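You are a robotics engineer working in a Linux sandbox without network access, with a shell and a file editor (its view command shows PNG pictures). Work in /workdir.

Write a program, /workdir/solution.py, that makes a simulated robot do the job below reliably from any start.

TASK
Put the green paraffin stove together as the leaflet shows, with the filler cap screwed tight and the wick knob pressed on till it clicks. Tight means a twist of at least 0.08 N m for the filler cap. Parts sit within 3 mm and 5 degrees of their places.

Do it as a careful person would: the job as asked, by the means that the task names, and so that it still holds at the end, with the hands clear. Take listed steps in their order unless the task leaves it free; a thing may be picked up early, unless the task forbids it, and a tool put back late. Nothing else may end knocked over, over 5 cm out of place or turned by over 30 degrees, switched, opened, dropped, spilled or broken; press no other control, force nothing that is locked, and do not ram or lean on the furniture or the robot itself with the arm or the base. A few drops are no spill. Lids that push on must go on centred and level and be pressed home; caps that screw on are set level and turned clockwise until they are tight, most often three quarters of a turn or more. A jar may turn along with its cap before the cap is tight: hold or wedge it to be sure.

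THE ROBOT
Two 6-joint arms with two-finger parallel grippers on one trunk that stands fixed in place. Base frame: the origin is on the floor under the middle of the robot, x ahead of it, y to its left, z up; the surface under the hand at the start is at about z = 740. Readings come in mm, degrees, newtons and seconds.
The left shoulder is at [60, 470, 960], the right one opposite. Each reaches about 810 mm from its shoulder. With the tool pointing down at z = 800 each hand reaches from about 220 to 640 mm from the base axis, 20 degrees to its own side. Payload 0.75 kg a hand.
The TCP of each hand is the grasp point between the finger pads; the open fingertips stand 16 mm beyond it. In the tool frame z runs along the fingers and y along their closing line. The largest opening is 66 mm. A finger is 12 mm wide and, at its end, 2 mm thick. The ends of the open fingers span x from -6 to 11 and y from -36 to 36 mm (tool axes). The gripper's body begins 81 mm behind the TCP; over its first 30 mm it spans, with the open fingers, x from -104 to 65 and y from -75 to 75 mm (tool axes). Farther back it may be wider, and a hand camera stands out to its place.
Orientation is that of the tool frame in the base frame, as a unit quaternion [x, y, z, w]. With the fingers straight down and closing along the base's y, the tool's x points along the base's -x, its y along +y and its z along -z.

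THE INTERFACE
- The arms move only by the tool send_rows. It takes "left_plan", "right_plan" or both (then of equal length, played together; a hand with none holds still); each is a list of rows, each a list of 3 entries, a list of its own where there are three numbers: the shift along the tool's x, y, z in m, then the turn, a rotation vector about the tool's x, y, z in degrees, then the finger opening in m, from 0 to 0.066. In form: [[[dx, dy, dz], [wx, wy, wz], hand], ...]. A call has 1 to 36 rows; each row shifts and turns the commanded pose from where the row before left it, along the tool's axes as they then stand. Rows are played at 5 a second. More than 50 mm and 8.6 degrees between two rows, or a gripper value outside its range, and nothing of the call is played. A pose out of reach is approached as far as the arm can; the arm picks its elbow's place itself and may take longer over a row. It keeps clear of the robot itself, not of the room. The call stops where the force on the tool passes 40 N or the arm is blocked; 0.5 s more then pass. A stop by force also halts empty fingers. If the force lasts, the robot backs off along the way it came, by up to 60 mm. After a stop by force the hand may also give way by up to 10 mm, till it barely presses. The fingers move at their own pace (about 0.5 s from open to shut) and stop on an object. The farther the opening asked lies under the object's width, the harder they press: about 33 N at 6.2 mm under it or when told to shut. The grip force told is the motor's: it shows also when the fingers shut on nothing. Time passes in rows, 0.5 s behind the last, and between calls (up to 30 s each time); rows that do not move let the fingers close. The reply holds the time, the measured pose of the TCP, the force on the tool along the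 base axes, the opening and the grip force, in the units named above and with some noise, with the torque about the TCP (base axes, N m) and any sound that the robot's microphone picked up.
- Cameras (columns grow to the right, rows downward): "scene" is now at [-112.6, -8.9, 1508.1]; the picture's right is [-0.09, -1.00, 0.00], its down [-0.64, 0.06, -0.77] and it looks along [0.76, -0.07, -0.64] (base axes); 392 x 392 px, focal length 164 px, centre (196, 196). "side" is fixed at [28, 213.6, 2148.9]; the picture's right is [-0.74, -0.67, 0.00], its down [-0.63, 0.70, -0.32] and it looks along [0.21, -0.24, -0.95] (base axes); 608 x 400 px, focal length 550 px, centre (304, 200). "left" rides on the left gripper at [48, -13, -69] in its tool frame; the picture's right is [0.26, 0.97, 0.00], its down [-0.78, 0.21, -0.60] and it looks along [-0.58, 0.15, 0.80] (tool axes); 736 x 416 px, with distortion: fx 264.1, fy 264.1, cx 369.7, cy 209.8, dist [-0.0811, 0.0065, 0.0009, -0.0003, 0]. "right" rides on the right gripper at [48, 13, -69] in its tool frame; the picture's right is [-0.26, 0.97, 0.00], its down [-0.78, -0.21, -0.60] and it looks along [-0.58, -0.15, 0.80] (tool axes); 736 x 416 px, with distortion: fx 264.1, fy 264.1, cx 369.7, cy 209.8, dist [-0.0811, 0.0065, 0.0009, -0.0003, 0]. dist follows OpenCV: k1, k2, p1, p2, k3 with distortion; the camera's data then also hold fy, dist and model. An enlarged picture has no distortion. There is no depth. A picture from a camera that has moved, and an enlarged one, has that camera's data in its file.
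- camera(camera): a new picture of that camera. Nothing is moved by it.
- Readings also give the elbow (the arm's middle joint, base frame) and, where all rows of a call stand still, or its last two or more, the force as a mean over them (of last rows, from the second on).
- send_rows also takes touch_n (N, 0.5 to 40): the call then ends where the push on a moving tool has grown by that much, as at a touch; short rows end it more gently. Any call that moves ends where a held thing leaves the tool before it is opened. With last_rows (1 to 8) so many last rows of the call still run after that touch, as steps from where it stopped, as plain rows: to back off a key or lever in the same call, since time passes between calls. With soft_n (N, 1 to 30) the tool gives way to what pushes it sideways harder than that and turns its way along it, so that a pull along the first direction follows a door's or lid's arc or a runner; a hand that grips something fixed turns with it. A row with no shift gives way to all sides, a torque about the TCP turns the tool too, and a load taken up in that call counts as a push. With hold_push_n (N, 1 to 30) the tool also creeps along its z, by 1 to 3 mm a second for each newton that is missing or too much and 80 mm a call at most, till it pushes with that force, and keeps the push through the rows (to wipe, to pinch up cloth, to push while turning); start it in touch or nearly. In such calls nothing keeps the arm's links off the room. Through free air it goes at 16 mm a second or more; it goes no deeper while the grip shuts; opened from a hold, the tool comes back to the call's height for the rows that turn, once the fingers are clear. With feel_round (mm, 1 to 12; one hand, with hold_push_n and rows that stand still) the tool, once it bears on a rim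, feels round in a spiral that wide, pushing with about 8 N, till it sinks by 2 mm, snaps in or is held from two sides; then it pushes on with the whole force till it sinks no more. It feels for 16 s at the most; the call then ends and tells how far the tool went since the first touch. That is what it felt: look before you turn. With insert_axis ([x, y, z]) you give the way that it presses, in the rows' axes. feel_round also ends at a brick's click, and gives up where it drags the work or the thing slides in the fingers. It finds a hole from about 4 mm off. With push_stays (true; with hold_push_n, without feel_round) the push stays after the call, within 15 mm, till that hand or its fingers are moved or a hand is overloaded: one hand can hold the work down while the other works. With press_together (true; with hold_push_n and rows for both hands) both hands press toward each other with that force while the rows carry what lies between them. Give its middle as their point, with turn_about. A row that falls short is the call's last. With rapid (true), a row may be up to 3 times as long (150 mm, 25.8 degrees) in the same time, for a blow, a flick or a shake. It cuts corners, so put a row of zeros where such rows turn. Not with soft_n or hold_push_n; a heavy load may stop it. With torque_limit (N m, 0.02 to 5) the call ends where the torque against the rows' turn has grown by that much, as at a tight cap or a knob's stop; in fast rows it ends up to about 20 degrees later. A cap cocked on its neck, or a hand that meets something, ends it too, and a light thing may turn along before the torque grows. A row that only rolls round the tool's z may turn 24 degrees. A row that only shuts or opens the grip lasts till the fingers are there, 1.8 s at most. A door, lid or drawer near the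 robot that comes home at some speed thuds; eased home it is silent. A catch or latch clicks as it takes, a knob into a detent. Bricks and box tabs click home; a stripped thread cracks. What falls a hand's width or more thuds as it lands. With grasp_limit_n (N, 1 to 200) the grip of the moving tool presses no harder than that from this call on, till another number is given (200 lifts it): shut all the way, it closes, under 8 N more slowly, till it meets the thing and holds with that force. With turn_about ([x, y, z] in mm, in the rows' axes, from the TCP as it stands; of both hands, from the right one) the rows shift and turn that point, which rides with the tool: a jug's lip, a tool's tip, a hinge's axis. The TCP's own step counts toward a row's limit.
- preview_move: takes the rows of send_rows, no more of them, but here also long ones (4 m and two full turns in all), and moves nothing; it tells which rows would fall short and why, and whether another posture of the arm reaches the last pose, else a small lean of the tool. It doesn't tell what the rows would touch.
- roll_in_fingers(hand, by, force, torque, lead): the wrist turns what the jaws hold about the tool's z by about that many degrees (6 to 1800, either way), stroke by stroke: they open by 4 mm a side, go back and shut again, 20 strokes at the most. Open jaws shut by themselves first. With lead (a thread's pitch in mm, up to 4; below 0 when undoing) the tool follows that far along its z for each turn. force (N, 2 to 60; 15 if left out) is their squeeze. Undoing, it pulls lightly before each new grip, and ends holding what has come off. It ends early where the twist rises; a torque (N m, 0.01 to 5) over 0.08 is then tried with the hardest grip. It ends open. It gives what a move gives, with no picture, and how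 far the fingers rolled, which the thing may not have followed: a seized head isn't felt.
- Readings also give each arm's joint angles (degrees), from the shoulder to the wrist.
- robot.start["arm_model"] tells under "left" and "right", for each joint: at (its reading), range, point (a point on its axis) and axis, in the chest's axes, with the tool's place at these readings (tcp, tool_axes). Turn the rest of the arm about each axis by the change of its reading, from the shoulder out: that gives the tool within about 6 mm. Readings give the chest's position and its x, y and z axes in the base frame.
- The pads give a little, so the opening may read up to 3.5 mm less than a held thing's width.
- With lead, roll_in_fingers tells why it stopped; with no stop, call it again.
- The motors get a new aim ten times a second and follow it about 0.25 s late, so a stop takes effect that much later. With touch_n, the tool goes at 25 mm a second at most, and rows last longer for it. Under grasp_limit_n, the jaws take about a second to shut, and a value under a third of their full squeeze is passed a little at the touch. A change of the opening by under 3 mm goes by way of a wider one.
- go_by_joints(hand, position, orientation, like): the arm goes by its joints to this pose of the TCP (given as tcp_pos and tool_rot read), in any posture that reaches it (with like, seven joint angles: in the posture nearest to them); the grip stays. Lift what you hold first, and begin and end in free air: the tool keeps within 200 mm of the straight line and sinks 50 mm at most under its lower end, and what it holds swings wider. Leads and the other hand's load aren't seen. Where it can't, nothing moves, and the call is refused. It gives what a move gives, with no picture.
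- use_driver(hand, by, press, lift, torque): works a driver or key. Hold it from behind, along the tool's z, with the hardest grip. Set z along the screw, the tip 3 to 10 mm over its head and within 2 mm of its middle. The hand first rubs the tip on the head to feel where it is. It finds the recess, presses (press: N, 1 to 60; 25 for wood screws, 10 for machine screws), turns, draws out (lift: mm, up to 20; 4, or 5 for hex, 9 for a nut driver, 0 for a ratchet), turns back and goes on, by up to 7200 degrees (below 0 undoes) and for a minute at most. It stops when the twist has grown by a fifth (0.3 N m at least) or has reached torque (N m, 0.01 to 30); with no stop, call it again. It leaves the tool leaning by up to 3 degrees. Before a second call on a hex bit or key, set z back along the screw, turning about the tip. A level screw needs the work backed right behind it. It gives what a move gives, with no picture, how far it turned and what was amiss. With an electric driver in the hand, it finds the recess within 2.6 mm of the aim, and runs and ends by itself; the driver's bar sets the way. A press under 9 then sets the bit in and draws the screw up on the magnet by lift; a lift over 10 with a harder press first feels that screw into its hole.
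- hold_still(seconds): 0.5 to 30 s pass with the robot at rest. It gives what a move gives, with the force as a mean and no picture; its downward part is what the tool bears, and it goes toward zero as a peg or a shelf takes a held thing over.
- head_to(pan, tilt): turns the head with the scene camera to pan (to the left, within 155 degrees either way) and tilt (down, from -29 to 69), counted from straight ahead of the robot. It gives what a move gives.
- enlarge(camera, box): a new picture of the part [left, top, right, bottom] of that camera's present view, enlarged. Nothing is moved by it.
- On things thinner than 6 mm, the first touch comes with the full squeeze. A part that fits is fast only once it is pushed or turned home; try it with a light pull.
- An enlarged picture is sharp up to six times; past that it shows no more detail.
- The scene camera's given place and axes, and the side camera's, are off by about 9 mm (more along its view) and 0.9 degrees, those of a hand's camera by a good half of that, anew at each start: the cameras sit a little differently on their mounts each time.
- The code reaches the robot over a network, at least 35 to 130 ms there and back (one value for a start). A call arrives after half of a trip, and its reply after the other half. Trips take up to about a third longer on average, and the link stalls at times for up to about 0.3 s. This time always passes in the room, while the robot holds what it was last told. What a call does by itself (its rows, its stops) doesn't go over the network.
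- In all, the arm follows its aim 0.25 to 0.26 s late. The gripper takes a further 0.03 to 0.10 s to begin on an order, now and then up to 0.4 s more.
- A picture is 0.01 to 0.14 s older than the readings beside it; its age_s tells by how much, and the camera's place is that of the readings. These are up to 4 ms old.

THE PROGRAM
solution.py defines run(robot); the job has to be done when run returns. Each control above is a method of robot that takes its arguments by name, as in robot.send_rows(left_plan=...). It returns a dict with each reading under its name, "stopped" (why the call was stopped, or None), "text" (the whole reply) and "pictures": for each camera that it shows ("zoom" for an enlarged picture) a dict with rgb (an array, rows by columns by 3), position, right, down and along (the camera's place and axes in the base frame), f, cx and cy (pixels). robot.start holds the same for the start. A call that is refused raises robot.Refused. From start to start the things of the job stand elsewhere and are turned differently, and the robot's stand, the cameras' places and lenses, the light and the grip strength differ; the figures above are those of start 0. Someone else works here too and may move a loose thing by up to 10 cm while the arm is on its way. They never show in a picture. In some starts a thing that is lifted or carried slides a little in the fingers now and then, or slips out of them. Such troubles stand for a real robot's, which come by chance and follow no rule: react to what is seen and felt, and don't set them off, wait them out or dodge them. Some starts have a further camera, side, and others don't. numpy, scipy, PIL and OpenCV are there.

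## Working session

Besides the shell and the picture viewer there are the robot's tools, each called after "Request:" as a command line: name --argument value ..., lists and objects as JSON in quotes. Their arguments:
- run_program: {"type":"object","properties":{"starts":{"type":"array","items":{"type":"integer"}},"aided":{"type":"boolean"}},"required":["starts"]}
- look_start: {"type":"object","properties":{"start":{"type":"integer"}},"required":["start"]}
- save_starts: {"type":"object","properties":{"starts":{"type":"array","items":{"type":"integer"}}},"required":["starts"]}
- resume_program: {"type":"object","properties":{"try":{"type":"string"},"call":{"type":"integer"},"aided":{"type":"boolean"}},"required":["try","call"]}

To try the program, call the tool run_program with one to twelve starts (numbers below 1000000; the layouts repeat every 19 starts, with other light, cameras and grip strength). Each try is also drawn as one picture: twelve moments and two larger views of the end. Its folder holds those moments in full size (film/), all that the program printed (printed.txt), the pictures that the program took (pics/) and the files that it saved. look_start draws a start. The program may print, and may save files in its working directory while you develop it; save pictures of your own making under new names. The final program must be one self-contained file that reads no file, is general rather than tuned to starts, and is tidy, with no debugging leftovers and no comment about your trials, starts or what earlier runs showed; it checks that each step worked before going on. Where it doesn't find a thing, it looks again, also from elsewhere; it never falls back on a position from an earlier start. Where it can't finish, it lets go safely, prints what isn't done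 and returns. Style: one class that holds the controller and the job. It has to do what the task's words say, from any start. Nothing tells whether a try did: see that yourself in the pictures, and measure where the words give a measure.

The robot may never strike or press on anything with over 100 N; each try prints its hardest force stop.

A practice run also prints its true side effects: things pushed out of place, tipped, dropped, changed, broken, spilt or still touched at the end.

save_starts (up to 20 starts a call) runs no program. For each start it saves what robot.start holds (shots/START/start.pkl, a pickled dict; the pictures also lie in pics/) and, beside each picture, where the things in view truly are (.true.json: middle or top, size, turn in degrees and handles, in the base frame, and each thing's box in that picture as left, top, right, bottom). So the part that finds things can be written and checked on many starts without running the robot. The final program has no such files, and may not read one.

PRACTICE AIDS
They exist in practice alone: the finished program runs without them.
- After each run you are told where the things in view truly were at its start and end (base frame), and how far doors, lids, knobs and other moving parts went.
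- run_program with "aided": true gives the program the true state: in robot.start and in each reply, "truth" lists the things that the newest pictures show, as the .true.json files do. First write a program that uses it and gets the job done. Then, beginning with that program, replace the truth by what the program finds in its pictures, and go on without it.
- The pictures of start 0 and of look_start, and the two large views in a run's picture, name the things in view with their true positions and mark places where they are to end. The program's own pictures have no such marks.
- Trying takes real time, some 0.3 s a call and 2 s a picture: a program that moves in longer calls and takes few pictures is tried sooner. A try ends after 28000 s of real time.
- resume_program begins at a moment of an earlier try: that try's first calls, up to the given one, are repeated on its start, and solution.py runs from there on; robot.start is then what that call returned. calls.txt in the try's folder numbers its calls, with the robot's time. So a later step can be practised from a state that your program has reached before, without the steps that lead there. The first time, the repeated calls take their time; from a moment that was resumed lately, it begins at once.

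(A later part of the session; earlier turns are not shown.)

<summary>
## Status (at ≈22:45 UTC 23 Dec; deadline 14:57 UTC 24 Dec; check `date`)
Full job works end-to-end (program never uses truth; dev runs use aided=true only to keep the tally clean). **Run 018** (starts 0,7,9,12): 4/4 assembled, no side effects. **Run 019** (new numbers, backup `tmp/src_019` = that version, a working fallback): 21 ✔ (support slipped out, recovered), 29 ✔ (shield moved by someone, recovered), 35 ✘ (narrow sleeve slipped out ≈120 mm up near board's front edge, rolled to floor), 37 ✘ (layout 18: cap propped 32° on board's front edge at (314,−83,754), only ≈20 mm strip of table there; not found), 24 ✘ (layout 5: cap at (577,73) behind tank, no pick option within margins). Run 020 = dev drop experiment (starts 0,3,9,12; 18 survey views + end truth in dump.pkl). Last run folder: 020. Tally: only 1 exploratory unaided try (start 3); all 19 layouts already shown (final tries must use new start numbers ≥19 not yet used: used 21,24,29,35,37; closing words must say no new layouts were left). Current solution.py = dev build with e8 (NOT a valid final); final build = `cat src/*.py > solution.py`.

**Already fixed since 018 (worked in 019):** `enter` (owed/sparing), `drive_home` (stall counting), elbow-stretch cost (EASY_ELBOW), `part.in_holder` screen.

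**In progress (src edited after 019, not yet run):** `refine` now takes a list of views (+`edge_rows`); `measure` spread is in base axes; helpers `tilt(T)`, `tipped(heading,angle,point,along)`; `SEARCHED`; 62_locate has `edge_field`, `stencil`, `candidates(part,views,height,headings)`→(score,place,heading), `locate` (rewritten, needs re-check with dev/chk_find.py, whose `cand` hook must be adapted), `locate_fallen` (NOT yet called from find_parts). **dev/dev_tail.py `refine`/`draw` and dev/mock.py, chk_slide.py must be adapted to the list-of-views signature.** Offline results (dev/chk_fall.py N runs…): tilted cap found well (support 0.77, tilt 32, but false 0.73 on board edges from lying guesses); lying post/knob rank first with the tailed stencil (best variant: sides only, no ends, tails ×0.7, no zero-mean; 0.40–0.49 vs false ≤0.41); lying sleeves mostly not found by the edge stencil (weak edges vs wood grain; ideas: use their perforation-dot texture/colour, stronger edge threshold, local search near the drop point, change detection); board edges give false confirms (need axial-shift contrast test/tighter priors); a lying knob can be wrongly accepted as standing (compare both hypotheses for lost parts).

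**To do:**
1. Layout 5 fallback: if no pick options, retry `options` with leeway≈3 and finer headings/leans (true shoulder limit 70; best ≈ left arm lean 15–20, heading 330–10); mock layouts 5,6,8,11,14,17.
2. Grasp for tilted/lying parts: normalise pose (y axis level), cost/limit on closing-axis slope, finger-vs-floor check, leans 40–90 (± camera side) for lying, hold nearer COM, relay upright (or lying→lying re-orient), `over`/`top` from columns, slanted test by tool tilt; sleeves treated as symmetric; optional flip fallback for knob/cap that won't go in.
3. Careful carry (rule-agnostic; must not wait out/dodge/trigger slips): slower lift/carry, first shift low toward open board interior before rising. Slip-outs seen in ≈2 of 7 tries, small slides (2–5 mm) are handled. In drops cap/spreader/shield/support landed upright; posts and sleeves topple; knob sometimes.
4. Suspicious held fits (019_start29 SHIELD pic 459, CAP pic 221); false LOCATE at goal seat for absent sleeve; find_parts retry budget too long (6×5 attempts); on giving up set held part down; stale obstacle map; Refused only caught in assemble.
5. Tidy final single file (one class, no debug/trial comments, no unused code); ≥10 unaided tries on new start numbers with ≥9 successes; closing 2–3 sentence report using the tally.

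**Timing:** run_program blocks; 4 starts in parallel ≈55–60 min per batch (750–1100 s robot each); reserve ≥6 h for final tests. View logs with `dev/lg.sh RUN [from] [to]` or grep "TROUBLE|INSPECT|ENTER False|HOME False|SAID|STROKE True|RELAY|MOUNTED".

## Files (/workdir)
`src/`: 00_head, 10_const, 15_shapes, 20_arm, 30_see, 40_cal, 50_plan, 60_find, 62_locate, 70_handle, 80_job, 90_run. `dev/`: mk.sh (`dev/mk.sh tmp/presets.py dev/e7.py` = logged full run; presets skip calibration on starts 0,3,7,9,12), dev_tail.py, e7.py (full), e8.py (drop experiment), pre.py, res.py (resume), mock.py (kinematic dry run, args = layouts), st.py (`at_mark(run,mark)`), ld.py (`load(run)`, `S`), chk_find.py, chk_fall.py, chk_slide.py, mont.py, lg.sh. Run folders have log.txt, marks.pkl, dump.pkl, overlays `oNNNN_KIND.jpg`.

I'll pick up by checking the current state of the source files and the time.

```bash
cd /workdir; ls; wc -l src/*.py dev/*.py; cat src/00_head.py src/10_const.py src/15_shapes.py
```

```text
dev
pics
runs
shots
solution.py
src
start0
tmp
   101 src/00_head.py
    31 src/10_const.py
    80 src/15_shapes.py
   207 src/20_arm.py
   174 src/30_see.py
   134 src/40_cal.py
   203 src/50_plan.py
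    58 src/60_find.py
   131 src/62_locate.py
   228 src/70_handle.py
   160 src/80_job.py
     4 src/90_run.py
    60 dev/base.py
   102 dev/cal1.py
   125 dev/cal2.py
    22 dev/chk_fall.py
    19 dev/chk_find.py
    17 dev/chk_slide.py
   127 dev/dev_tail.py
    29 dev/e1.py
    22 dev/e2.py
    25 dev/e3.py
    21 dev/e4.py
    15 dev/e5.py
    16 dev/e6.py
    13 dev/e7.py
    54 dev/e8.py
    15 dev/f1.py
    31 dev/f2.py
    26 dev/fitlib.py
    24 dev/fr1.py
    22 dev/kin.py
    23 dev/ld.py
    25 dev/m1.py
    16 dev/m2.py
    10 dev/m3.py
    59 dev/mock.py
    13 dev/mont.py
    15 dev/mv.py
    14 dev/plot.py
    11 dev/pre.py
     6 dev/res.py
    10 dev/st.py
     8 dev/t1.py
    30 dev/tank1.py
    44 dev/tank2.py
    46 dev/tank3.py
    62 dev/tankfit.py
  2688 total
"""Assembles the paraffin wick stove in the order of its leaflet.

Lengths are in mm and angles in degrees; poses are 4 x 4 matrices in the base frame.
The arms first calibrate themselves on the tank.  Each part is then found with a hand
camera, measured again in the fingers, lowered onto its seat and looked at once more.
"""
from types import SimpleNamespace as Record

import cv2
import numpy as np

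UP = np.array([0.0, 0.0, 1.0])


def turn(axis, angle):
    """Rotation about the x, y or z axis (0, 1, 2)."""
    c, s = np.cos(np.radians(angle)), np.sin(np.radians(angle))
    i, j = (axis + 1) % 3, (axis + 2) % 3
    R = np.eye(3)
    R[i, i], R[j, j], R[j, i], R[i, j] = c, c, s, -s
    return R


def from_rotvec(w):
    return cv2.Rodrigues(np.radians(np.array(w, float)))[0]


def to_rotvec(R):
    w = np.array([R[2, 1] - R[1, 2], R[0, 2] - R[2, 0], R[1, 0] - R[0, 1]]) / 2
    sine = np.linalg.norm(w)
    return np.degrees(w * np.arctan2(sine, (np.trace(R) - 1) / 2) / max(sine, 1e-12))


def from_quaternion(q):
    v, w = np.array(q[:3], float), q[3]
    return from_rotvec(unit(v) * 2 * np.degrees(np.arctan2(np.linalg.norm(v), w)))


def unit(v):
    return v / np.maximum(np.linalg.norm(v, axis=-1, keepdims=True), 1e-12)


def angle_between(a, b):
    return np.degrees(np.arctan2(np.linalg.norm(np.cross(a, b)), np.dot(a, b)))


def swing(a, b):
    """The smallest rotation that takes direction a to direction b."""
    return from_rotvec(unit(np.cross(a, b)) * angle_between(a, b))


def pose(R=None, p=(0, 0, 0)):
    T = np.eye(4)
    T[:3, 3] = p
    if R is not None:
        T[:3, :3] = R
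    return T


def inverse(T):
    return pose(T[:3, :3].T, -T[:3, :3].T @ T[:3, 3])


def apply(T, points):
    return np.asarray(points, float) @ T[:3, :3].T + T[:3, 3]


def nudge(d):
    """Pose from a shift and a rotation vector."""
    return pose(from_rotvec(d[3:]), d[:3])


def difference(A, B):
    """The nudge that takes A to B, in A's axes."""
    D = inverse(A) @ B
    return np.r_[D[:3, 3], to_rotvec(D[:3, :3])]


def lifted(T, height):
    return pose(p=UP * height) @ T


def tilt(T):
    return angle_between(T[:3, 2], UP)


def tipped(heading, angle, point, along):
    """Pose of a part tipped towards a heading, with a point this far along its axis."""
    return pose(turn(2, heading) @ turn(1, angle), point) @ pose(p=-UP * along)


def ring(count, phase=0.0):
    a = np.radians(phase) + np.arange(count) * 2 * np.pi / count
    return np.c_[np.cos(a), np.sin(a), np.zeros(count)]


def tube(radius, low, high, bore=0.0, at=(0.0, 0.0), edges="ts"):
    """An upright cylinder; edges names those to look for: top, inner top, bottom, sides."""
    return Record(radius=radius, low=low, high=high, bore=bore, at=np.r_[at, 0.0], edges=edges)


# The arm: link lengths, usable joint ranges, and the joints' stiffness in N m per degree.
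SHOULDER, UPPER_ARM, FOREARM, WRIST = (60.0, 470.0, 960.0), (59.55, 0.0, 300.0), 300.0, 200.0
TOOL_AXES = np.array([[0.0, 0, 1], [0, 1, 0], [-1, 0, 0]])
TOOL_DOWN = np.diag([-1.0, 1, -1])
JOINT_LOW = np.array([-60.0, -70, 24, -110, 16, -168])
JOINT_HIGH = np.array([110.0, 66, 150, 110, 112, 168])
JOINT_STIFFNESS = np.radians([43.0, 265, 227, 10, 37, 10.4])
PARKED = np.array([5.0, -25, 105, 0, 95, 5])
EASY_ELBOW = 48.0
FULL_OPENING, NARROW_GAP = 66.0, 7.0
TRAVEL_ROOM, RELAY_COST = 26.0, 18.0

# The tank, from the middle of its foot; x points from the filler neck to the far socket.
NECK, SPINDLE = (-81.6, 1.3), (41.5, -71.9)
SOCKET_CIRCLE = 72.0
SOCKETS = [tuple(SOCKET_CIRCLE * e[:2]) for e in ring(3)]
TANK = [tube(104.0, 0, 54, edges="t"), tube(96.0, 54, 60, edges=""),
        tube(52.0, 60, 66, edges="t"), tube(45.0, 66, 74, edges="t"),
        tube(25.5, 74, 81, 22.5, edges="ti"),
        tube(11.5, 60, 74, 9.1, NECK, "ti"),
        tube(8.1, 60, 66, 0, SPINDLE, "t"), tube(3.0, 66, 80, 0, SPINDLE, "")]
TANK += [tube(10.5, 60, 88, 7.3, at, "ti") for at in SOCKETS]
BOARD, BOARD_THICKNESS = ((-150.0, 190.0), (-360.0, 360.0)), 12.0
SEARCHED = np.array([215.0, 440.0])
FIELDS = [(-40, -315, 80)] + [(x, y, 25) for y in (-285, -95, 95, 285) for x in (-65, 105)]


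class Trouble(Exception):
    """A step that can't be done or didn't work."""




def solid(tubes, pivot, lines=()):
    return Record(tubes=tubes, pivot=UP * pivot, lines=[np.array(line, float) for line in lines])


TANK_SHAPE = solid(TANK, 70)
FINS = [turn(2, angle) for angle in (60, 180, 300)]

# The kinds of parts, from the middle of their undersides.  rim: radius and height of the circle
# to find them by.  holds: where the fingertips go.  width: what lies between the fingers.
# seat: height in the tank's frame.  entry: height over the seat where the part meets its guide.
CAP = Record(name="filler cap", shape=solid([tube(14.9, 0, 15, edges="tsb")], 10), rim=(14.9, 15),
             holds=[(-2.7, 0, 7)], width=29.6, gap=16, seat=69.5, entry=4.5, leans=(0, 45))
KNOB = Record(name="wick knob", shape=solid([tube(11.8, 0, 19, edges="tsb")], 12), rim=(11.8, 19),
              holds=[(0, 0, 10)], width=23.6, gap=16, seat=66.4, entry=14.6, leans=(0, 45))
NARROW = Record(name="narrow sleeve", shape=solid([tube(21.05, 0, 78, 18.7, edges="tisb")], 60),
                rim=(21.05, 78), holds=[(0, 0, 66)], width=42, gap=16, seat=74, entry=7, leans=(0, 45))
WIDE = Record(name="wide sleeve", shape=solid([tube(29.8, 0, 74, 27.7, edges="tisb")], 60),
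              rim=(29.8, 74), holds=[(0, 0, 63)], width=59.6, gap=6.4, seat=74, entry=7, leans=(0, 45))
SPREADER = Record(name="flame spreader", rim=(24.5, 11), holds=[(0, 0, 18)], width=14.1, gap=16,
                  shape=solid([tube(17, 0, 8, edges=""), tube(24.5, 8, 11, edges="t"),
                               tube(7.05, 11, 23), tube(4.9, 23, 25, edges="t")], 15),
                  seat=144, entry=8, leans=(0, 45))
SHIELD = Record(name="heat shield", shape=solid([tube(48.2, 0, 78, 46.5, edges="tisb")], 65),
                rim=(48.2, 78), holds=[(0, 47.2, 69), (0, -47.2, 69)], width=2.2, gap=16,
                seat=66, entry=8, leans=(0, 45))
POST = Record(name="post", rim=(6, 100), holds=[(0, 0, 88)], width=12, gap=16, seat=60, entry=28,
              shape=solid([tube(6, 0, 100, edges="tsb"), tube(3.55, 100, 105.5, edges="s"),
                           tube(1.1, 105.5, 113, edges="t")], 88), leans=(0, 50))
SUPPORT = Record(name="pot support", rim=(88, 2.6), holds=[(40, 0, 12), (-40, 0, 12)], width=6, gap=16,
                 shape=solid([tube(88, 0, 2.6, 39.2, edges="ti")]
                             + [tube(4.3, 0, 2.6, at=at, edges="t") for at in SOCKETS]
                             + [tube(2.9, 2.6, 22.7, at=r * R[:2, 0], edges="")
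                                for R in FINS for r in range(36, 81, 4)], 10,
                             [(R @ [35, y, 23], R @ [80, y, 23]) for R in FINS for y in (-3, 3)]),
                 seat=160, entry=13, leans=(0, 45))
STEPS = [(CAP, NECK), (KNOB, SPINDLE)] + [(kind, (0, 0)) for kind in (NARROW, WIDE, SPREADER, SHIELD)]
STEPS += [(POST, at) for at in SOCKETS] + [(SUPPORT, (0, 0))]
FASTENED = (CAP, KNOB)
CAP_HOME, CAP_TWIST, CAP_GRIP, ROLL_FRICTION = 63.3, 0.08, 18.0, 0.045
CHOCKS, HOLDER = solid([tube(120, 0, 20)], 0), solid([tube(19, 0, 22)], 0)

# The hand, in the tool's axes.  A finger is a wedge, given as half spaces (normal, offset)
# from its inner face; PAD is the point of the fingertips that bears on a part.
FINGERTIP, PAD = 16.7, np.array([3.0, 0.0, 14.5])
SLIDES = np.array([pose(p=PAD) @ pose(turn(1, tilt), (x, 0, z)) @ pose(p=-PAD) for tilt in (0, -7, 7)
                   for x, z in ((0, 1.5), (0, 5), (0, 9), (0, -2.5), (3.5, 0), (-3.5, 0), (3.5, 5), (-3.5, 5))])
FINGER_FACES = np.array([[0, 0, 1, 17.2], [0, -1, -0.1, -1.3], [0, 1, 0.43, 9.9], [0, 1, 0, 25.0],
                         [1, 0, 0.2, 12.3], [-1, 0, 0.36, 8.1], [0, 0, -1, 72.0]])


def finger_point(across, outward, back, side=1, opening=0.0):
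    """A point on a finger, this far back from its tip; across and outward run from 0 to 1."""
    x = (1 - across) * (-1.5 - 0.36 * back) + across * (8.37 + 0.2 * back)
    y = (1 - outward) * 0.1 * back + outward * min(2.13 + 0.43 * back, 24)
    return np.array([x, side * (opening / 2 + y), FINGERTIP - back])


def finger_shape(opening):
    """The edges of the fingers that their own camera sees."""
    ends = [((0.15, 0, 0), (0.85, 0, 0)), ((0, 0, 1), (0, 0, 26)), ((1, 1, 1), (1, 1, 26))]
    return solid([], FINGERTIP, [[finger_point(*end, side, opening) for end in line]
                                 for line in ends for side in (-1, 1)])


def block(x, y, z, step=1000.0):
    """Points on the faces of a box."""
    axes = [np.linspace(a, b, int((b - a) / step) + 2) for a, b in (x, y, z)]
    grid = np.stack(np.meshgrid(*axes), -1).reshape(-1, 3)
    return grid[np.any((grid == grid.min(0)) | (grid == grid.max(0)), axis=1)]


FINGER_POINTS = np.array([finger_point(across, outward, back, side) for side in (-1, 1)
                          for back in (0, 5, 10, 16, 23, 31, 40, 50, 62, 75)
                          for across in np.linspace(0, 1, 3 + back // 22) for outward in (0, 1)])
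BODY_POINTS = np.concatenate([block((-22, 22), (-76, 76), (-102, -70), 17),
                              block((22, 63), (-26, 26), (-96, -68), 15),
                              block((-112, -40), (-26, 26), (-135, -90), 19),
                              block((-38, 34), (-32, 32), (-225, -102), 28)])
```

```bash
cd /workdir; cat src/20_arm.py src/30_see.py
```

```text
class StoveAssembler:
    def __init__(self, robot):
        self.robot = robot
        self.reply = robot.start
        self.random = np.random.default_rng(0)
        self.arms = [self.make_arm("left", -1), self.make_arm("right", 1)]
        self.tank, self.board, self.holders = None, None, []
        self.active, self.clicked = None, False
        self.parts = [Record(kind=kind, pose=None, last=None, goal=None, in_holder=kind is POST,
                             seated=False, relays=0) for kind, _ in STEPS]

    # ------------------------------------------------------------------ kinematics

    def make_arm(self, name, side):
        start = self.robot.start
        model = start["arm_model"][name]
        tool = pose(np.array(model["tool_axes"]).T, start[name + "_tcp_pos"])
        tool[:3, :3] = from_rotvec(to_rotvec(tool[:3, :3] @ TOOL_DOWN)) @ TOOL_DOWN
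        mount = inverse(tool) @ self.given_pose(start["pictures"][name])
        arm = Record(name=name, side=side, opening=FULL_OPENING, lens=start["pictures"][name],
                     shoulder=np.array(SHOULDER) * [1, -side, 1], given_mount=mount, mount=mount,
                     offsets=np.zeros(6), base=np.eye(4), slack=np.full(6, 0.5), held=None, grip=None, match=0.0)
        arm.command = self.joints(arm)
        return arm

    @staticmethod
    def given_pose(picture):
        u, _, vt = np.linalg.svd(np.array([picture[k] for k in ("right", "down", "along")]).T)
        return pose(u @ vt, picture["position"])

    @staticmethod
    def forward(arm, q):
        """Tool pose of the ideal arm."""
        R = turn(2, arm.side * q[0]) @ turn(1, q[1])
        elbow = arm.shoulder + R @ UPPER_ARM
        R = R @ turn(1, q[2] - 90)
        wrist = elbow + R[:, 0] * FOREARM
        R = R @ turn(0, arm.side * q[3]) @ turn(1, q[4]) @ turn(0, arm.side * q[5])
        return pose(R @ TOOL_AXES, wrist + R[:, 0] * WRIST)

    @staticmethod
    def backward(arm, T):
        """Joint angles of the ideal arm, elbow up; None beyond its reach."""
        w = T[:3, 3] - WRIST * T[:3, 2] - arm.shoulder
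        span, upper = np.linalg.norm(w), np.linalg.norm(UPPER_ARM)
        if not 50 < span < upper + FOREARM:
            return None
        crook = np.arctan2(UPPER_ARM[0], UPPER_ARM[2])
        at_shoulder = np.arccos((upper ** 2 + span ** 2 - FOREARM ** 2) / (2 * upper * span))
        at_elbow = np.arccos((upper ** 2 + FOREARM ** 2 - span ** 2) / (2 * upper * FOREARM))
        q = np.degrees([np.arctan2(w[1], w[0]),
                        np.arctan2(np.hypot(w[0], w[1]), w[2]) - at_shoulder - crook,
                        np.pi - at_elbow + crook])
        M = (turn(2, q[0]) @ turn(1, q[1] + q[2] - 90)).T @ T[:3, :3] @ TOOL_AXES.T
        wrist = np.degrees([np.arctan2(M[1, 0], -M[2, 0]), np.arccos(np.clip(M[0, 0], -1, 1)),
                            np.arctan2(M[0, 1], M[0, 2])])
        return np.r_[q, wrist] * [arm.side, 1, 1, arm.side, 1, arm.side]

    def joints(self, arm):
        """The joint readings, refined by the finer reading of the tool's pose."""
        q = np.delete(np.array(self.reply[arm.name + "_joint angles"], float), 2)
        R = self.forward(arm, q)[:3, :3]
        R = R @ from_rotvec(to_rotvec(R.T @ from_quaternion(self.reply[arm.name + "_tool_rot"])) / 2)
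        fine = self.backward(arm, pose(R, self.reply[arm.name + "_tcp_pos"]))
        return fine if fine is not None and np.abs(fine - q).max() < 2 else q

    def tool(self, arm, q=None):
        """Where the tool truly is at these joint readings."""
        return arm.base @ self.forward(arm, (self.joints(arm) if q is None else q) + arm.offsets)

    def solve(self, arm, T, margin=0.0):
        """Joint readings that truly put the tool at T; None if out of the usable range."""
        q = self.backward(arm, inverse(arm.base) @ T)
        if q is None:
            return None
        q = q - arm.offsets
        return q if np.all(q > JOINT_LOW + margin) and np.all(q < JOINT_HIGH - margin) else None

    # ---------------------------------------------------------------------- motion

    def play(self, arm, commands, rest=1, **options):
        """Sends the arm through these joint commands."""
        poses = [self.forward(arm, q) for q in [arm.command] + list(commands)]
        steps = []
        for A, B in zip(poses, poses[1:]):
            d = difference(A, B).round(7)
            count = int(max(np.linalg.norm(d[:3]) / 48, np.linalg.norm(d[3:]) / (8.4 if d[:5].any() else 23))) + 1
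            steps += [(from_rotvec(d[3:] * k / count).T @ d[:3] / count, d[3:] / count)
                      for k in range(count)]
        steps += [(np.zeros(3), np.zeros(3))] * rest
        rows = [[(shift / 1000).tolist(), w.tolist(), arm.opening / 1000] for shift, w in steps]
        for first in range(0, len(rows), 36):
            self.reply = self.robot.send_rows(**{arm.name + "_plan": rows[first:first + 36]}, **options)
            self.clicked |= any(sound in str(self.reply.get("heard")) for sound in ("snap", "click"))
            if self.reply["stopped"]:
                reason = self.reply["stopped"]
                self.anchor(arm)
                raise Trouble("the %s arm was stopped: %s" % (arm.name, reason))
        if len(commands):
            arm.command = commands[-1]

    def lags(self, arm, q):
        """How far each joint rests from its command after turning forward, and the width of
        the slack that friction gives it; arm.slack runs from 0 there to 1 after turning back."""
        T = self.forward(arm, q)
        lever = np.linalg.norm((T[:3, 3] - 0.4 * WRIST * T[:3, 2] - arm.shoulder)[:2])
        return (np.array([-0.08, (lever - 430) / 400, 0.2, -0.17, -0.27, -0.17]),
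                np.array([0.2, 1.05 + lever / 370, 0.42, 0.34, 0.54, 0.34]))

    def follow(self, arm, path, rest=1):
        """Moves along a path of joint readings, leading each joint through its slack."""
        last = self.joints(arm)
        forward, width = self.lags(arm, last)
        drift, commands = last - arm.command - forward - arm.slack * width, []
        for q in path:
            arm.slack = arm.slack + np.clip(np.abs(q - last) / 0.2, 0, 1) * ((q < last) - arm.slack)
            forward, width = self.lags(arm, q)
            drift, last = 0.85 * drift, q
            commands.append(q - forward - arm.slack * width - drift)
        self.play(arm, commands, rest)

    def sweep(self, arm, corners, pace=30.0):
        """Path that runs straight in joint space from corner to corner."""
        path = []
        for a, b in zip(corners, corners[1:]):
            d = difference(self.forward(arm, a), self.forward(arm, b))
            count = int(max(np.linalg.norm(d[:3]), 4.5 * np.linalg.norm(d[3:]),
                            4.5 * np.abs(b - a).max()) / pace) + 1
            path += [a + (b - a) * k / count for k in range(1, count + 1)]
        return path

    def anchor(self, arm):
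        """Makes the robot's commanded pose known again, by commanding it outright."""
        forward, width = self.lags(arm, self.joints(arm))
        arm.command, arm.slack = self.joints(arm) - forward - width / 2, np.full(6, 0.5)
        T = self.forward(arm, arm.command)
        w = to_rotvec(T[:3, :3] @ TOOL_DOWN)
        half = np.radians(np.linalg.norm(w)) / 2
        (x, y, z), s = unit(w) * np.sin(half), np.cos(half)
        try:
            self.reply = self.robot.go_by_joints(
                hand=arm.name, position=T[:3, 3].tolist(), orientation=[-z, s, x, -y],
                like=np.insert(arm.command, 2, 0.0).tolist())
        except self.robot.Refused:
            arm.command = self.joints(arm)

    def set_fingers(self, arm, opening, **options):
        """Opens or shuts the fingers; returns the width that they came to."""
        arm.opening = float(np.clip(opening, 0, FULL_OPENING))
        self.play(arm, [], rest=3, **options)
        return self.reply[arm.name + "_gripper_width"]

    def reach(self, arm, T):
        goal = self.solve(arm, T, -6)
        if goal is None:
            raise Trouble("a pose is out of the %s arm's reach" % arm.name)
        return goal

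    def jacobian(self, arm, q, point):
        """Shift of a point of the tool, and the tool's turn, for a degree of each joint."""
        T, columns = self.tool(arm, q), []
        for step in 0.01 * np.eye(6):
            B = self.tool(arm, q + step)
            columns.append(np.r_[apply(B, point) - apply(T, point), to_rotvec(B[:3, :3] @ T[:3, :3].T)])
        return np.array(columns).T / 0.01

    def turn_joints(self, arm, change, rows=1, **options):
        """Turns the joints by so much from where they are, taking up their slack first."""
        width = self.lags(arm, self.joints(arm))[1]
        take_up = np.clip(np.abs(change) / 0.08, 0, 1) * (arm.slack - (change < 0))
        start, arm.slack = arm.command + 0.9 * take_up * width, arm.slack - take_up
        self.play(arm, [start + change * (k + 1) / rows for k in range(rows)], rest=0, **options)

    def step_to(self, arm, T, point=PAD, pace=4.0, sparing=True):
        """One step that brings a point of the tool to where it is at T.  The roll joints, which
        move by jerks, and the heavy ones, if they had to reverse, are spared small corrections."""
        q = self.joints(arm)
        wanted = self.reach(arm, T) - q
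        reverses = sparing & (np.abs(arm.slack - (wanted < 0)) > 0.5)
        free = np.abs(wanted) >= np.where(reverses, [0, 0.45, 0.3, 0.5, 0, 0.6], [0, 0, 0, 0.5, 0, 0.6])
        J = self.jacobian(arm, q, point) * np.c_[[1, 1, 0.5, 0.7, 0.7, 0.3]]
        change = np.zeros(6)
        change[free] = np.linalg.lstsq(J[:, free], J @ wanted, rcond=None)[0]
        self.turn_joints(arm, change, int(np.linalg.norm(J[:3] @ change / [1, 1, 0.5]) / pace) + 1)
        stuck = (np.abs(change) > 0.06) & ((self.joints(arm) - q) * change < 0.25 * change ** 2)
        arm.slack = arm.slack + stuck * np.sign(change) * [0.1, 0.08, 0.1, 0.1, 0.1, 0.1]

    def miss(self, arm, T, point=PAD):
        """How far a point of the tool is beside, and above, where it would be at T."""
        error = apply(self.tool(arm), point) - apply(T, point)
        return np.hypot(*error[:2]), error[2]

    def settle(self, arm, T, point=PAD, within=0.7, heights=(-1.0, 1.0)):
        """Steps on until a point of the tool is within so much of where it would be at T."""
        for _ in range(8):
            beside, above = self.miss(arm, T, point)
            if beside < within and heights[0] < above < heights[1]:
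                break
            self.step_to(arm, lifted(T, np.clip(above - 0.5, 0.6 * heights[0], 0.5 * heights[1])), point)

    def glide(self, arm, T, stride=12.0, point=PAD):
        """Goes straight to T in short steps, each correcting the one before."""
        A = self.tool(arm)
        w, shift = to_rotvec(T[:3, :3] @ A[:3, :3].T), T[:3, 3] - A[:3, 3]
        count = int(max(np.linalg.norm(shift), 2 * np.linalg.norm(w)) / stride) + 1
        for s in np.arange(1, count + 1) / count:
            self.step_to(arm, pose(from_rotvec(w * s) @ A[:3, :3], A[:3, 3] + shift * s), point, stride / 2.5)
    # -------------------------------------------------------------------- pictures

    def snap(self, arm, points=None):
        """Picture of the hand camera, enlarged on these points or showing all it can."""
        height, width = arm.lens["rgb"].shape[:2]
        low, high = np.zeros(2), np.array([width, height], float)
        if points is not None:
            c = apply(inverse(self.tool(arm) @ arm.mount), points)
            x = np.clip(c[:, :2] / np.maximum(c[:, 2:], 5), -1.6, 1.6)
            r2 = (x ** 2).sum(1, keepdims=True)
            k1, k2 = arm.lens.get("dist", (0, 0))[:2]
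            u = x * (1 + k1 * r2 + k2 * r2 ** 2) * arm.lens["f"] + [arm.lens["cx"], arm.lens["cy"]]
            u = np.clip(u, low, high)
            half = high / 2 * np.clip((np.ptp(u, axis=0) / high).max(), 1 / 5, 1)
            middle = np.clip((u.min(0) + u.max(0)) / 2, half, high - half)
            low, high = middle - half, middle + half
        shot = self.robot.enlarge(camera=arm.name, box=[int(round(v)) for v in np.r_[low, high]])
        view = self.prepare(shot["pictures"]["zoom"])
        view.arm, view.opening = arm, self.reply[arm.name + "_gripper_width"]
        view.q = self.backward(arm, view.pose @ inverse(arm.given_mount))
        if view.q is None:
            view.q = self.joints(arm)
        view.tool = self.tool(arm, view.q)
        view.pose = view.tool @ arm.mount
        return view

    def prepare(self, picture):
        image = cv2.GaussianBlur(np.asarray(picture["rgb"], np.float32), (0, 0), 0.8)
        green = (image[..., 1] - image[..., 0]) / (image.sum(2) + 40)
        return Record(image=image, green=green, f=picture["f"], pose=self.given_pose(picture),
                      centre=np.array([picture["cx"], picture["cy"]]) - 0.5,
                      size=np.array(image.shape[1::-1]), arm=None, clear=None)

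    @staticmethod
    def pixels(view, points, T=None):
        """Where points (given in frame T) show in a view."""
        c = apply(inverse(view.pose) if T is None else inverse(view.pose) @ T, points)
        return c[..., :2] / np.maximum(c[..., 2:], 1.0) * view.f + view.centre

    @staticmethod
    def inside(view, u, margin=3):
        return np.all((u > margin) & (u < view.size - 1 - margin), axis=-1)

    @staticmethod
    def sample(image, u):
        u = np.asarray(u, np.float32)
        flat = u.reshape(-1, u.shape[-2], 2)
        values = cv2.remap(image, flat, None, cv2.INTER_LINEAR, borderMode=cv2.BORDER_REPLICATE)
        return values.reshape(u.shape[:-1] + image.shape[2:])

    # ---------------------------------------------------------- outlines and fitting

    @staticmethod
    def behind_tubes(points, eye, tubes):
        """Which points these tubes hide from the eye (all in the tubes' frame)."""
        hidden = np.zeros(len(points), bool)
        ray = eye - points
        rise = np.where(np.abs(ray[:, 2]) < 1e-6, 1e-6, ray[:, 2])
        flat = np.maximum((ray[:, :2] ** 2).sum(1), 1e-9)
        for t in tubes:
            ends = np.sort([(t.low + 0.05 - points[:, 2]) / rise, (t.high - 0.05 - points[:, 2]) / rise], 0)
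            first, last = np.maximum(ends[0], 0), np.minimum(ends[1], 1)
            start = points[:, :2] - t.at[:2]
            nearest = np.clip(-(start * ray[:, :2]).sum(1) / flat, first, last)
            r = [np.linalg.norm(start + s[:, None] * ray[:, :2], axis=1) for s in (nearest, first, last)]
            hidden |= (first < last) & (r[0] < t.radius - 0.1) & (np.maximum(r[1], r[2]) > t.bore + 0.1)
        return hidden

    @staticmethod
    def behind_fingers(view, points):
        """Which points (base frame) the view's own fingers hide."""
        hidden = np.zeros(len(points), bool)
        if view.arm is None:
            return hidden
        to_tool = inverse(view.tool)
        for side in (-1, 1):
            fold = lambda p: apply(to_tool, p) * [1, side, 1] - [0, view.opening / 2, 0]
            here, there = (fold(p) @ FINGER_FACES[:, :3].T - FINGER_FACES[:, 3]
                           for p in (points, view.pose[:3, 3]))
            cross = here / np.where(np.abs(here - there) < 1e-9, 1e-9, here - there)
            enter = np.where((here > 0) & (there <= 0), cross, 0).max(1)
            leave = np.where((here <= 0) & (there > 0), cross, 1).min(1)
            hidden |= (enter < leave) & ~((here > 0) & (there > 0)).any(1)
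        return hidden

    def outline(self, shape, T, view, screens=()):
        """Points and directions, in its own frame, of the edges that a shape at T shows."""
        eye = apply(inverse(T), view.pose[:3, 3])
        points, along = [], []
        for t in shape.tubes:
            for code, r, z in (("t", t.radius, t.high), ("i", t.bore, t.high), ("b", t.radius, t.low)):
                if code in t.edges:
                    e = ring(int(14 + 7 * np.sqrt(r)))
                    points.append(t.at + r * e + UP * z)
                    along.append(np.cross(UP, e))
            to_eye = (eye - t.at)[:2]
            if "s" in t.edges and np.linalg.norm(to_eye) > 1.2 * t.radius:
                spread = np.degrees(np.arccos(t.radius / np.linalg.norm(to_eye)))
                count = int(3 + (t.high - t.low) / 3.5)
                heights = t.low + (t.high - t.low) * (np.arange(count) + 0.5) / count
                for angle in (-spread, spread):
                    foot = t.at + t.radius * turn(2, angle) @ unit(np.r_[to_eye, 0])
                    points.append(foot + np.outer(heights, UP))
                    along.append(np.tile(UP, (count, 1)))
        for a, b in shape.lines:
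            count = int(4 + np.linalg.norm(b - a) / 2.5)
            points.append(a + np.outer((np.arange(count) + 0.5) / count, b - a))
            along.append(np.tile(unit(b - a), (count, 1)))
        points, along = np.concatenate(points), np.concatenate(along)
        world = apply(T, points)
        seen = self.inside(view, self.pixels(view, world)) & ~self.behind_tubes(points, eye, shape.tubes)
        if shape.tubes:
            seen &= ~self.behind_fingers(view, world)
        for other, S in screens:
            seen &= ~self.behind_tubes(apply(inverse(S), world), apply(inverse(S), view.pose[:3, 3]), other.tubes)
        return points[seen], along[seen]

    def normals(self, view, points, along, T):
        u = self.pixels(view, points, T)
        tangent = unit(self.pixels(view, points + 0.1 * along, T) - u)
        return u, np.c_[tangent[:, 1], -tangent[:, 0]]

    def find_edges(self, view, u, normal, reach):
        """Offsets and strengths of the four clearest edges on each normal."""
        s = np.arange(-int(2 * reach) - 3, int(2 * reach) + 4) / 2
        tangent = np.c_[-normal[:, 1], normal[:, 0]]
        left, middle, right = (self.sample(view.image, (u + o * tangent)[:, None] + s[:, None] * normal[:, None])
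                               for o in (-1.5, 0, 1.5))
        mean = (left + middle + right) / 3
        across = np.linalg.norm(mean[:, 4:] - mean[:, :-4], axis=2)
        sideways = np.linalg.norm(right - left, axis=2)[:, 3:-3] / 1.5
        a, b, c = across[:, :-2], across[:, 1:-1], across[:, 2:]
        strength = np.where((b >= a) & (b > c), np.maximum(b - 1.2 * sideways - 2, 0), 0)
        offset = s[3:-3] + 0.25 * (a - c) / np.minimum(a - 2 * b + c, -1e-6)
        best = np.argsort(-strength, axis=1)[:, :4]
        return np.take_along_axis(offset, best, 1), np.take_along_axis(strength, best, 1)

    def edge_rows(self, shape, T, view, reach, screens):
        """For each point of the outline: how it moves with the pose, the edges within reach of
        it and their clarity, and that reach and the noise in pixels."""
        points, along = self.outline(shape, T, view, screens)
        if len(points) < 8:
            return None
        u, normal = self.normals(view, points, along, T)
        scale = view.f / np.linalg.norm(apply(T, points) - view.pose[:3, 3], axis=1)
        window = np.maximum(reach * scale, 1.8)
        offset, strength = self.find_edges(view, u, normal, window.max())
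        J = np.stack([((self.pixels(view, points - shape.pivot, T @ pose(p=shape.pivot) @ nudge(e)) - u)
                       * normal).sum(1) / 0.01 for e in 0.01 * np.eye(6)], 1)
        return J, offset, strength / (strength + 12), window, 0.45 + 0.1 * scale

    def refine(self, shape, T, views, prior, spread, reaches, screens=()):
        """Pulls a shape's pose onto the edges in some views; spread is the doubt about the prior.
        The support is the share of the outline that ends up on an edge."""
        stiffness, pivot = np.diag(1 / np.square(spread)), pose(p=shape.pivot)
        fit = Record(pose=T, support=0.0, count=0, information=np.zeros((6, 6)))
        for reach in reaches:
            rows = list(filter(None, (self.edge_rows(shape, fit.pose, view, reach, screens) for view in views)))
            if not rows:
                break
            J, offset, clarity, window, noise = map(np.concatenate, zip(*rows))
            strayed, d = difference(prior @ pivot, fit.pose @ pivot), np.zeros(6)
            for share in (0.6, 0.45, 0.3, 0.25, 0.2):
                miss = offset - (J @ d)[:, None]
                weight = clarity / (1 + (miss / np.maximum(share * window, noise)[:, None]) ** 2) ** 2
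                pick = weight.argmax(1)[:, None]
                weight, found = (np.take_along_axis(v, pick, 1)[:, 0] for v in (weight, offset))
                weighted = J.T * (weight / (2 * noise) ** 2)
                fit.information = weighted @ J
                d = np.linalg.solve(fit.information + stiffness, weighted @ found - stiffness @ strayed)
            fit.pose = fit.pose @ pivot @ nudge(d) @ inverse(pivot)
            on_edge = (np.abs(offset - (J @ d)[:, None]) < 1.5 * noise[:, None]) * np.minimum(2.5 * clarity, 1)
            fit.support, fit.count = on_edge.max(1).mean(), len(J)
        return fit
```

```bash
cd /workdir; cat src/40_cal.py src/50_plan.py
```

```text
    # ----------------------------------------------------------------- calibration

    def ortho(self, view, image, height, corner, shape, step):
        """A picture laid onto a level plane, and the mask of what it covers."""
        x, y = np.meshgrid(*(corner[k] + step * np.arange(shape[k]) for k in (0, 1)), indexing="ij")
        points = np.dstack([x, y, np.full(x.shape, height)])
        u = self.pixels(view, points)
        return self.sample(image, u), self.inside(view, u), points

    def spot_tank(self, view, floor, around, reach):
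        """Rough place of the tank, a green disc with a bare middle, and how well it matches."""
        step, half = 4.0, 31
        size = int(reach / step) + half
        corner = np.array(around[:2]) - step * size
        green, covered, _ = self.ortho(view, view.green, floor + 62, corner, (2 * size + 1,) * 2, step)
        r = step * np.hypot(*np.mgrid[-half:half + 1, -half:half + 1])
        zones = [(r < 46, -0.4), ((r > 60) & (r < 98), 0.5), ((r > 110) & (r < 122), -0.1)]
        template = sum(weight * zone / zone.sum() for zone, weight in zones).astype(np.float32)
        greenness = (np.clip((green - 0.015) / 0.02, -1, 1) * covered).astype(np.float32)
        score = cv2.matchTemplate(greenness, template, cv2.TM_CCORR)
        peak = np.unravel_index(score.argmax(), score.shape)
        return np.r_[corner + step * (np.array(peak) + half), floor], score.max()

    def find_tank(self):
        """Finds the tank roughly with the head camera, turning the head if need be."""
        floor = 740.0 + BOARD_THICKNESS
        for pan, tilt in ((5, 52), (35, 50), (-30, 50), (0, 35)):
            self.reply = self.robot.head_to(pan=pan, tilt=tilt)
            size = self.robot.start["pictures"]["scene"]["rgb"].shape[0]
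            shot = self.robot.enlarge(camera="scene", box=[size // 4] * 2 + [3 * size // 4] * 2)
            place, score = self.spot_tank(self.prepare(shot["pictures"]["zoom"]), floor, (480, 0), 520)
            if score > 0.55:
                self.tank = self.board = pose(p=place)
                return
        raise Trouble("the tank isn't to be seen")

    def aim(self, arm, target, R, distance):
        """Tool pose of orientation R whose camera sees the target between the fingertips."""
        sight = R @ arm.mount[:3, :3] @ unit(np.array([0.05, -0.27, 1]) * [-arm.side, 1, 1])
        return pose(R, target - distance * sight - R @ arm.mount[:3, 3]), sight

    def calibration_postures(self, arm, count):
        """Postures, as unlike each other as may be, that look at the tank from safely above."""
        target, columns, found = apply(self.tank, [0, 0, 65]), self.ground(), []
        for _ in range(6000):
            heading, lean, roll = self.random.uniform([-180, 0, -180], [180, 50, 180])
            R = turn(2, heading) @ turn(1, lean) @ turn(2, roll) @ TOOL_DOWN
            distance = self.random.uniform(190, 420)
            T, sight = self.aim(arm, target, R, distance)
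            q = self.solve(arm, T, 6)
            if q is not None and sight[2] < -0.55 and self.clearance(arm, T, columns) > 35:
                found.append((distance, q))
        if len(found) < count:
            raise Trouble("the %s hand can't get a look at the tank" % arm.name)
        found = np.array([q for _, q in sorted(found, key=lambda f: f[0])[:max(len(found) // 2, count)]])
        scaled = found * [1.5, 1, 0.7, 1, 0.8, 0.3]
        chosen = [np.abs(found[:, 3:6:2]).sum(1).argmin()]
        while len(chosen) < count:
            chosen.append(np.linalg.norm(scaled[:, None] - scaled[chosen], axis=2).min(1).argmax())
        return sorted(found[chosen], key=lambda q: q[5])

    def sight_tank(self, arm, doubt):
        """Fits the tank in a new picture, however far off the arm's model still is."""
        edge = apply(self.tank, np.r_[ring(12) * (108 + doubt) + UP * 50, ring(12) * 85 + UP * 90])
        view = self.snap(arm, edge)
        place, score = self.spot_tank(view, self.tank[2, 3], self.tank[:3, 3], 90)
        start, fits = pose(self.tank[:3, :3], place), []
        for yaw in (0, -7, 7, -14, 14) + tuple(range(20, 345, 8)):
            T = start @ pose(turn(2, yaw))
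            fits.append(self.refine(TANK_SHAPE, T, [view], T, [20, 20, 20, 6, 6, 6],
                                    (9, 7, 5, 4, 3, 2, 1.5, 1, 0.6, 0.5)))
            if fits[-1].support > 0.75 or score < 0.3:
                break
        return view, max(fits, key=lambda fit: fit.support)

    def sight_fingers(self, arm):
        """Ties the camera to the fingers, by their edges in its picture."""
        view = self.snap(arm, apply(self.tool(arm), block((-12, 16), (-48, 48), (-15, 20))))
        shape = finger_shape(view.opening)
        fit = self.refine(shape, view.tool, [view], view.tool, [2.5, 2.5, 2, 0.7, 0.7, 2.5],
                          (4, 3, 2, 1.2, 0.7, 0.4, 0.3))
        if fit.support > 0.6:
            self.add_sighting(view, fit, shape)

    def calibrate(self):
        """Finds the joints' true zeros, the cameras' true mounts and the tank's pose."""
        self.sightings, self.rough_tank, self.model = [], self.tank, np.zeros(40)
        for arm in self.arms:
            good = 0
            for q in self.calibration_postures(arm, 11):
                self.travel(arm, q)
                view, fit = self.sight_tank(arm, 45 if good < 3 else 12)
                if fit.support > 0.62 and fit.count > 200:
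                    good += 1
                    self.add_sighting(view, fit, TANK_SHAPE)
                    if good in (5, 7):
                        self.sight_fingers(arm)
            if good < 5:
                raise Trouble("the %s hand camera can't make out the tank" % arm.name)

    def add_sighting(self, view, fit, shape):
        pivot = pose(p=shape.pivot)
        doubt = np.linalg.inv(fit.information + 1e-4 * np.eye(6)) + np.diag(np.square([0.25] * 3 + [0.08] * 3))
        self.sightings.append(Record(arm=view.arm, q=view.q, shape=shape, pivot=pivot,
                                     seen=inverse(view.pose) @ fit.pose @ pivot,
                                     whiten=np.linalg.inv(np.linalg.cholesky(doubt))))
        self.adjust()

    def set_model(self, x):
        self.tank = self.board = self.rough_tank @ pose(turn(2, x[3]), x[:3])
        for arm, v in zip(self.arms, x[4:].reshape(2, 18)):
            arm.offsets, arm.mount = v[:6], arm.given_mount @ nudge(v[6:12])
            arm.base = pose(p=arm.shoulder) @ nudge(v[12:]) @ pose(p=-arm.shoulder)

    def misfits(self, x):
        self.set_model(x)
        return np.array([s.whiten @ difference(
            (self.tool(s.arm, s.q) if s.shape is TANK_SHAPE else np.eye(4)) @ s.arm.mount @ s.seen,
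            (self.tank if s.shape is TANK_SHAPE else np.eye(4)) @ s.pivot) for s in self.sightings])

    def adjust(self):
        """Robust least squares of the model over all sightings."""
        per_arm = [1.5, 1.0, 1.2, 3, 2.5, 3] + [4, 4, 6, 1.2, 1.2, 1.2] + [1.5, 1.5, 1.5, 0.15, 0.15, 0.1]
        stiffness = np.diag(1 / np.square([40, 40, 10, 8] + 2 * per_arm))
        x = self.model
        for step in range(5):
            r = self.misfits(x)
            if step in (0, 2):
                J = np.stack([(self.misfits(x + e) - r).ravel() / 0.01 for e in 0.01 * np.eye(40)], 1)
            weight = np.repeat(1 / (1 + (r ** 2).sum(1) / 16) if step > 1 else np.ones(len(r)), 6)
            x = x - np.linalg.solve((J.T * weight) @ J + stiffness, (J.T * weight) @ r.ravel() + stiffness @ x)
        self.model = x
        self.set_model(x)


    # ---------------------------------------------------------------- keeping clear

    def things(self, without=None):
        """The shapes and poses of the tank and of all parts found."""
        things = [(TANK_SHAPE, self.tank)] if without is not TANK_SHAPE else []
        return things + [(part.kind.shape, self.place_of(part)) for part in self.parts
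                         if part.pose is not None and part is not without]

    def place_of(self, part):
        for arm in self.arms:
            if arm.held is part:
                return self.tool(arm) @ arm.grip
        return part.pose

    def obstacles(self, without=None):
        """All that stands on the board, the tank's chocks and the posts' holders included."""
        return self.columns(self.things(without) + [(CHOCKS, self.board)] + [(HOLDER, T) for T in self.holders])

    @staticmethod
    def columns(things):
        """Shapes as upright columns: x, y, radius, bore and top of each."""
        columns = []
        for shape, T in things:
            slant = np.hypot(T[0, 2], T[1, 2])
            for t in shape.tubes:
                count = int(slant * (t.high - t.low) / 8)
                for height in np.linspace(t.high, t.low, count + 1):
                    x, y, z = apply(T, t.at + UP * height)
                    columns.append((x, y, t.radius, t.bore * (count == 0), z + slant * t.radius))
        return np.array(columns)

    def ground(self, without=None):
        """The obstacles; while a part is missing, all ground counts as being as high as a post."""
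        if all(part.pose is not None for part in self.parts):
            return self.obstacles(without)
        return np.r_[self.obstacles(without), [[*self.tank[:2, 3], 520, 0, self.tank[2, 3] + 115]]]

    def room(self, points, columns):
        """The least distance from these points to the columns or to the leaflet."""
        r = np.hypot(points[:, :1] - columns[:, 0], points[:, 1:2] - columns[:, 1])
        beside = np.maximum(r - columns[:, 2], np.where(columns[:, 3] > 0, columns[:, 3] - r, -99))
        above = points[:, 2:] - columns[:, 4]
        distance = np.where((beside > 0) & (above > 0), np.hypot(beside, above), np.maximum(beside, above))
        x, y, z = apply(inverse(self.board), points).T
        return min(distance.min(), np.max([215 + 0.33 * z - x, np.abs(y) - 290, z - 265], axis=0).min())

    @staticmethod
    def finger_points(opening):
        return FINGER_POINTS + np.outer(np.repeat([-1, 1], len(FINGER_POINTS) // 2), [0, opening / 2, 0])

    @staticmethod
    def hull(kind):
        """Points around a part, in its own frame."""
        return np.concatenate([t.at + t.radius * ring(int(3 + t.radius / 2.5)) + UP * z
                               for t in kind.shape.tubes[:4] for z in (t.low, t.high)])

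    def clearance(self, arm, T, columns):
        """Room around the hand, and around what it holds, at this tool pose."""
        points = [self.finger_points(arm.opening if arm.held is None else arm.held.kind.width), BODY_POINTS]
        if arm.held is not None:
            points.append(apply(arm.grip, self.hull(arm.held.kind)))
        points = apply(T, np.concatenate(points))
        return min(self.room(points, columns), points[:, 2].min() - self.tank[2, 3])

    def raised(self, arm, q, height):
        """Path that lifts the tool without turning it, drawing in where the reach ends."""
        T, path = self.tool(arm, q), []
        inward = unit((arm.shoulder - T[:3, 3] + WRIST * T[:3, 2]) * [1, 1, 0])
        for rise in np.linspace(0, height, int(height / 16) + 2)[1:] if height > 1 else []:
            for _ in range(25):
                q = self.solve(arm, lifted(T, rise), -5)
                if q is not None:
                    path.append(q)
                    break
                T = pose(p=3 * inward) @ T
        return path

    def travel(self, arm, goal):
        """Goes to a posture through free air, over whatever stands in the way."""
        self.make_way(arm)
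        columns, ends = self.ground(arm.held), [self.joints(arm), goal]
        tools = [self.tool(arm, q) for q in ends]
        tight = [self.clearance(arm, T, columns) for T in tools]
        heights = [T[2, 3] for T in tools]
        best = (-np.inf, None)
        for level in min(heights) + np.array([0, 25, 50, 80, 110, 140, 175, 210, 250, 300]):
            up, down = ([q] + self.raised(arm, q, level - h) for q, h in zip(ends, heights))
            across = self.sweep(arm, [up[-1], down[-1]], 30 if arm.held is None else 22)
            spare = np.inf
            for q in up[2::2] + across + down[2::2]:
                T = self.tool(arm, q)
                moved = [np.linalg.norm((T - E)[:2, 3]) + 60 * np.abs(T - E)[:3, :3].max() for E in tools]
                wanted = min([TRAVEL_ROOM] + [c - 2 + 0.3 * d for c, d in zip(tight, moved)])
                spare = min(spare, self.clearance(arm, T, columns) - wanted)
            if spare > best[0]:
                best = (spare, up[1:] + up[-1:] + across + down[::-1])
            if spare >= 0:
                break
        if best[0] < -TRAVEL_ROOM / 2:
            raise Trouble("there is no free way for the %s hand" % arm.name)
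        self.follow(arm, best[1])

    def make_way(self, arm):
        """Parks the other arm before this one moves."""
        other = self.arms[arm is self.arms[0]]
        if self.active is other:
            self.travel(other, PARKED)
        self.active = arm

    # ------------------------------------------------------------- choosing a grasp

    @staticmethod
    def grasp(hold, heading, lean):
        """Tool pose in a part's frame, leaning towards the heading, the camera on its low side."""
        return pose(turn(2, heading)) @ pose(turn(1, -lean) @ TOOL_DOWN, hold) @ pose(p=-PAD)

    @staticmethod
    def headings(kind, hold):
        if kind is SUPPORT:
            return np.array([60, 180, 300]) + (0 if hold[0] > 0 else 180)
        return np.arange(0, 360, 12)

    def strain(self, arm, kind, T, rise, columns, leeway=0.0):
        """How awkward a tool pose is to work at, and to leave straight upward; inf if impossible."""
        postures = [self.solve(arm, T, -leeway)]
        if postures[0] is None:
            return np.inf
        postures.append(self.solve(arm, lifted(T, rise), -2 - leeway))
        if postures[1] is None:
            return np.inf
        body = apply(T, BODY_POINTS)
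        fingers = apply(T, self.finger_points(kind.width + min(kind.gap, NARROW_GAP)))
        room = min(self.room(fingers, columns), self.room(body, columns) - 4, body[:, 2].min() - self.tank[2, 3] - 4)
        room += leeway
        if room < 2:
            return np.inf
        q = np.array(postures)
        slack = np.minimum(q - JOINT_LOW, JOINT_HIGH - q).min()
        stretch = max(EASY_ELBOW - q[:, 2].min(), 0)
        return (60 / min(room, 20) + 1.2 * max(8 - slack, 0) + stretch / 2.5 + (stretch / 9) ** 2
                + abs(q[0, 3]) / 12 + abs(q[0, 5]) / 60)

    def options(self, part, place, rise):
        """For each arm, hold and lean, the best heading to handle the part at this place."""
        kind, columns, found = part.kind, self.obstacles(part), {}
        for arm in self.arms:
            for hold in kind.holds:
                for lean in range(kind.leans[0], kind.leans[1] + 1, 5):
                    cost, heading = min((self.strain(arm, kind, place @ self.grasp(hold, h, lean), rise, columns), h)
                                        for h in self.headings(kind, hold))
                    if cost < np.inf:
                        found[arm.name, hold, lean] = Record(arm=arm, hold=hold, lean=lean, heading=heading,
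                                                             cost=cost + lean / 10 + (lean / 30) ** 4)
        return found

    @staticmethod
    def pair(picks, puts):
        """The cheapest way to pick up and put down with one grasp, and what it costs."""
        costs = {key: pick.cost + puts[key].cost for key, pick in picks.items() if key in puts}
        key = min(costs, key=costs.get, default=None)
        return (np.inf, None) if key is None else (costs[key], picks[key])

    def free_spots(self, part):
        """Places on the board, between the two arms, where a part may stand for a while."""
        columns, spots = self.obstacles(part) * [1, 1, 1, 0, 1], []
        inset = min(part.kind.rim[0], 45) + 8
        for x in np.arange(BOARD[0][0] + inset, BOARD[0][1] - inset, 12):
            for y in np.arange(BOARD[1][0] + inset, BOARD[1][1] - inset, 12):
                place = self.board @ pose(p=(x, y, 0))
                far = max(np.linalg.norm((place[:3, 3] - arm.shoulder)[:2]) for arm in self.arms)
                room = self.room(place[None, :3, 3], columns) - part.kind.rim[0]
                if room > 10:
                    spots.append((far - 2.5 * min(room, 40), place))
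        chosen = []
        for _, place in sorted(spots, key=lambda spot: spot[0]):
            if len(chosen) < 5 and all(np.linalg.norm((place - other)[:2, 3]) > 45 for other in chosen):
                chosen.append(place)
        return chosen

    def plan(self, part, seat):
        """The grasp for the next move of a part, and the spot to relay it by, if it needs one."""
        picks = self.options(part, part.pose, self.way_out(part, part.pose))
        puts = self.options(part, seat, self.way_out(part, seat))
        if part.kind is CAP:
            least = min((put.lean for put in puts.values()), default=0)
            puts = {key: put for key, put in puts.items() if put.lean == least}
        best, spot = self.pair(picks, puts), None
        if best[0] > RELAY_COST + 12:
            for place in self.free_spots(part):
                there = self.options(part, place, 25)
                first, second = self.pair(picks, there), self.pair(there, puts)
                cost = max(first[0], second[0]) + RELAY_COST * (1 + part.relays)
                if cost < best[0]:
                    best, spot = (cost, first[1]), place
        return Record(part=part, cost=best[0], way=best[1], spot=spot)

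    def way_out(self, part, place):
        """How far a part at this place must rise straight up to be free of what is around it."""
        columns = self.obstacles(part)
        off_axis = np.hypot(*(columns[:, :2] - place[:2, 3]).T)
        near = (off_axis < part.kind.rim[0] + 4) | (off_axis < columns[:, 2] + part.kind.rim[0] + 2) & (columns[:, 3] == 0)
        return np.r_[columns[near, 4] - place[2, 3], 0].max() + 14
```

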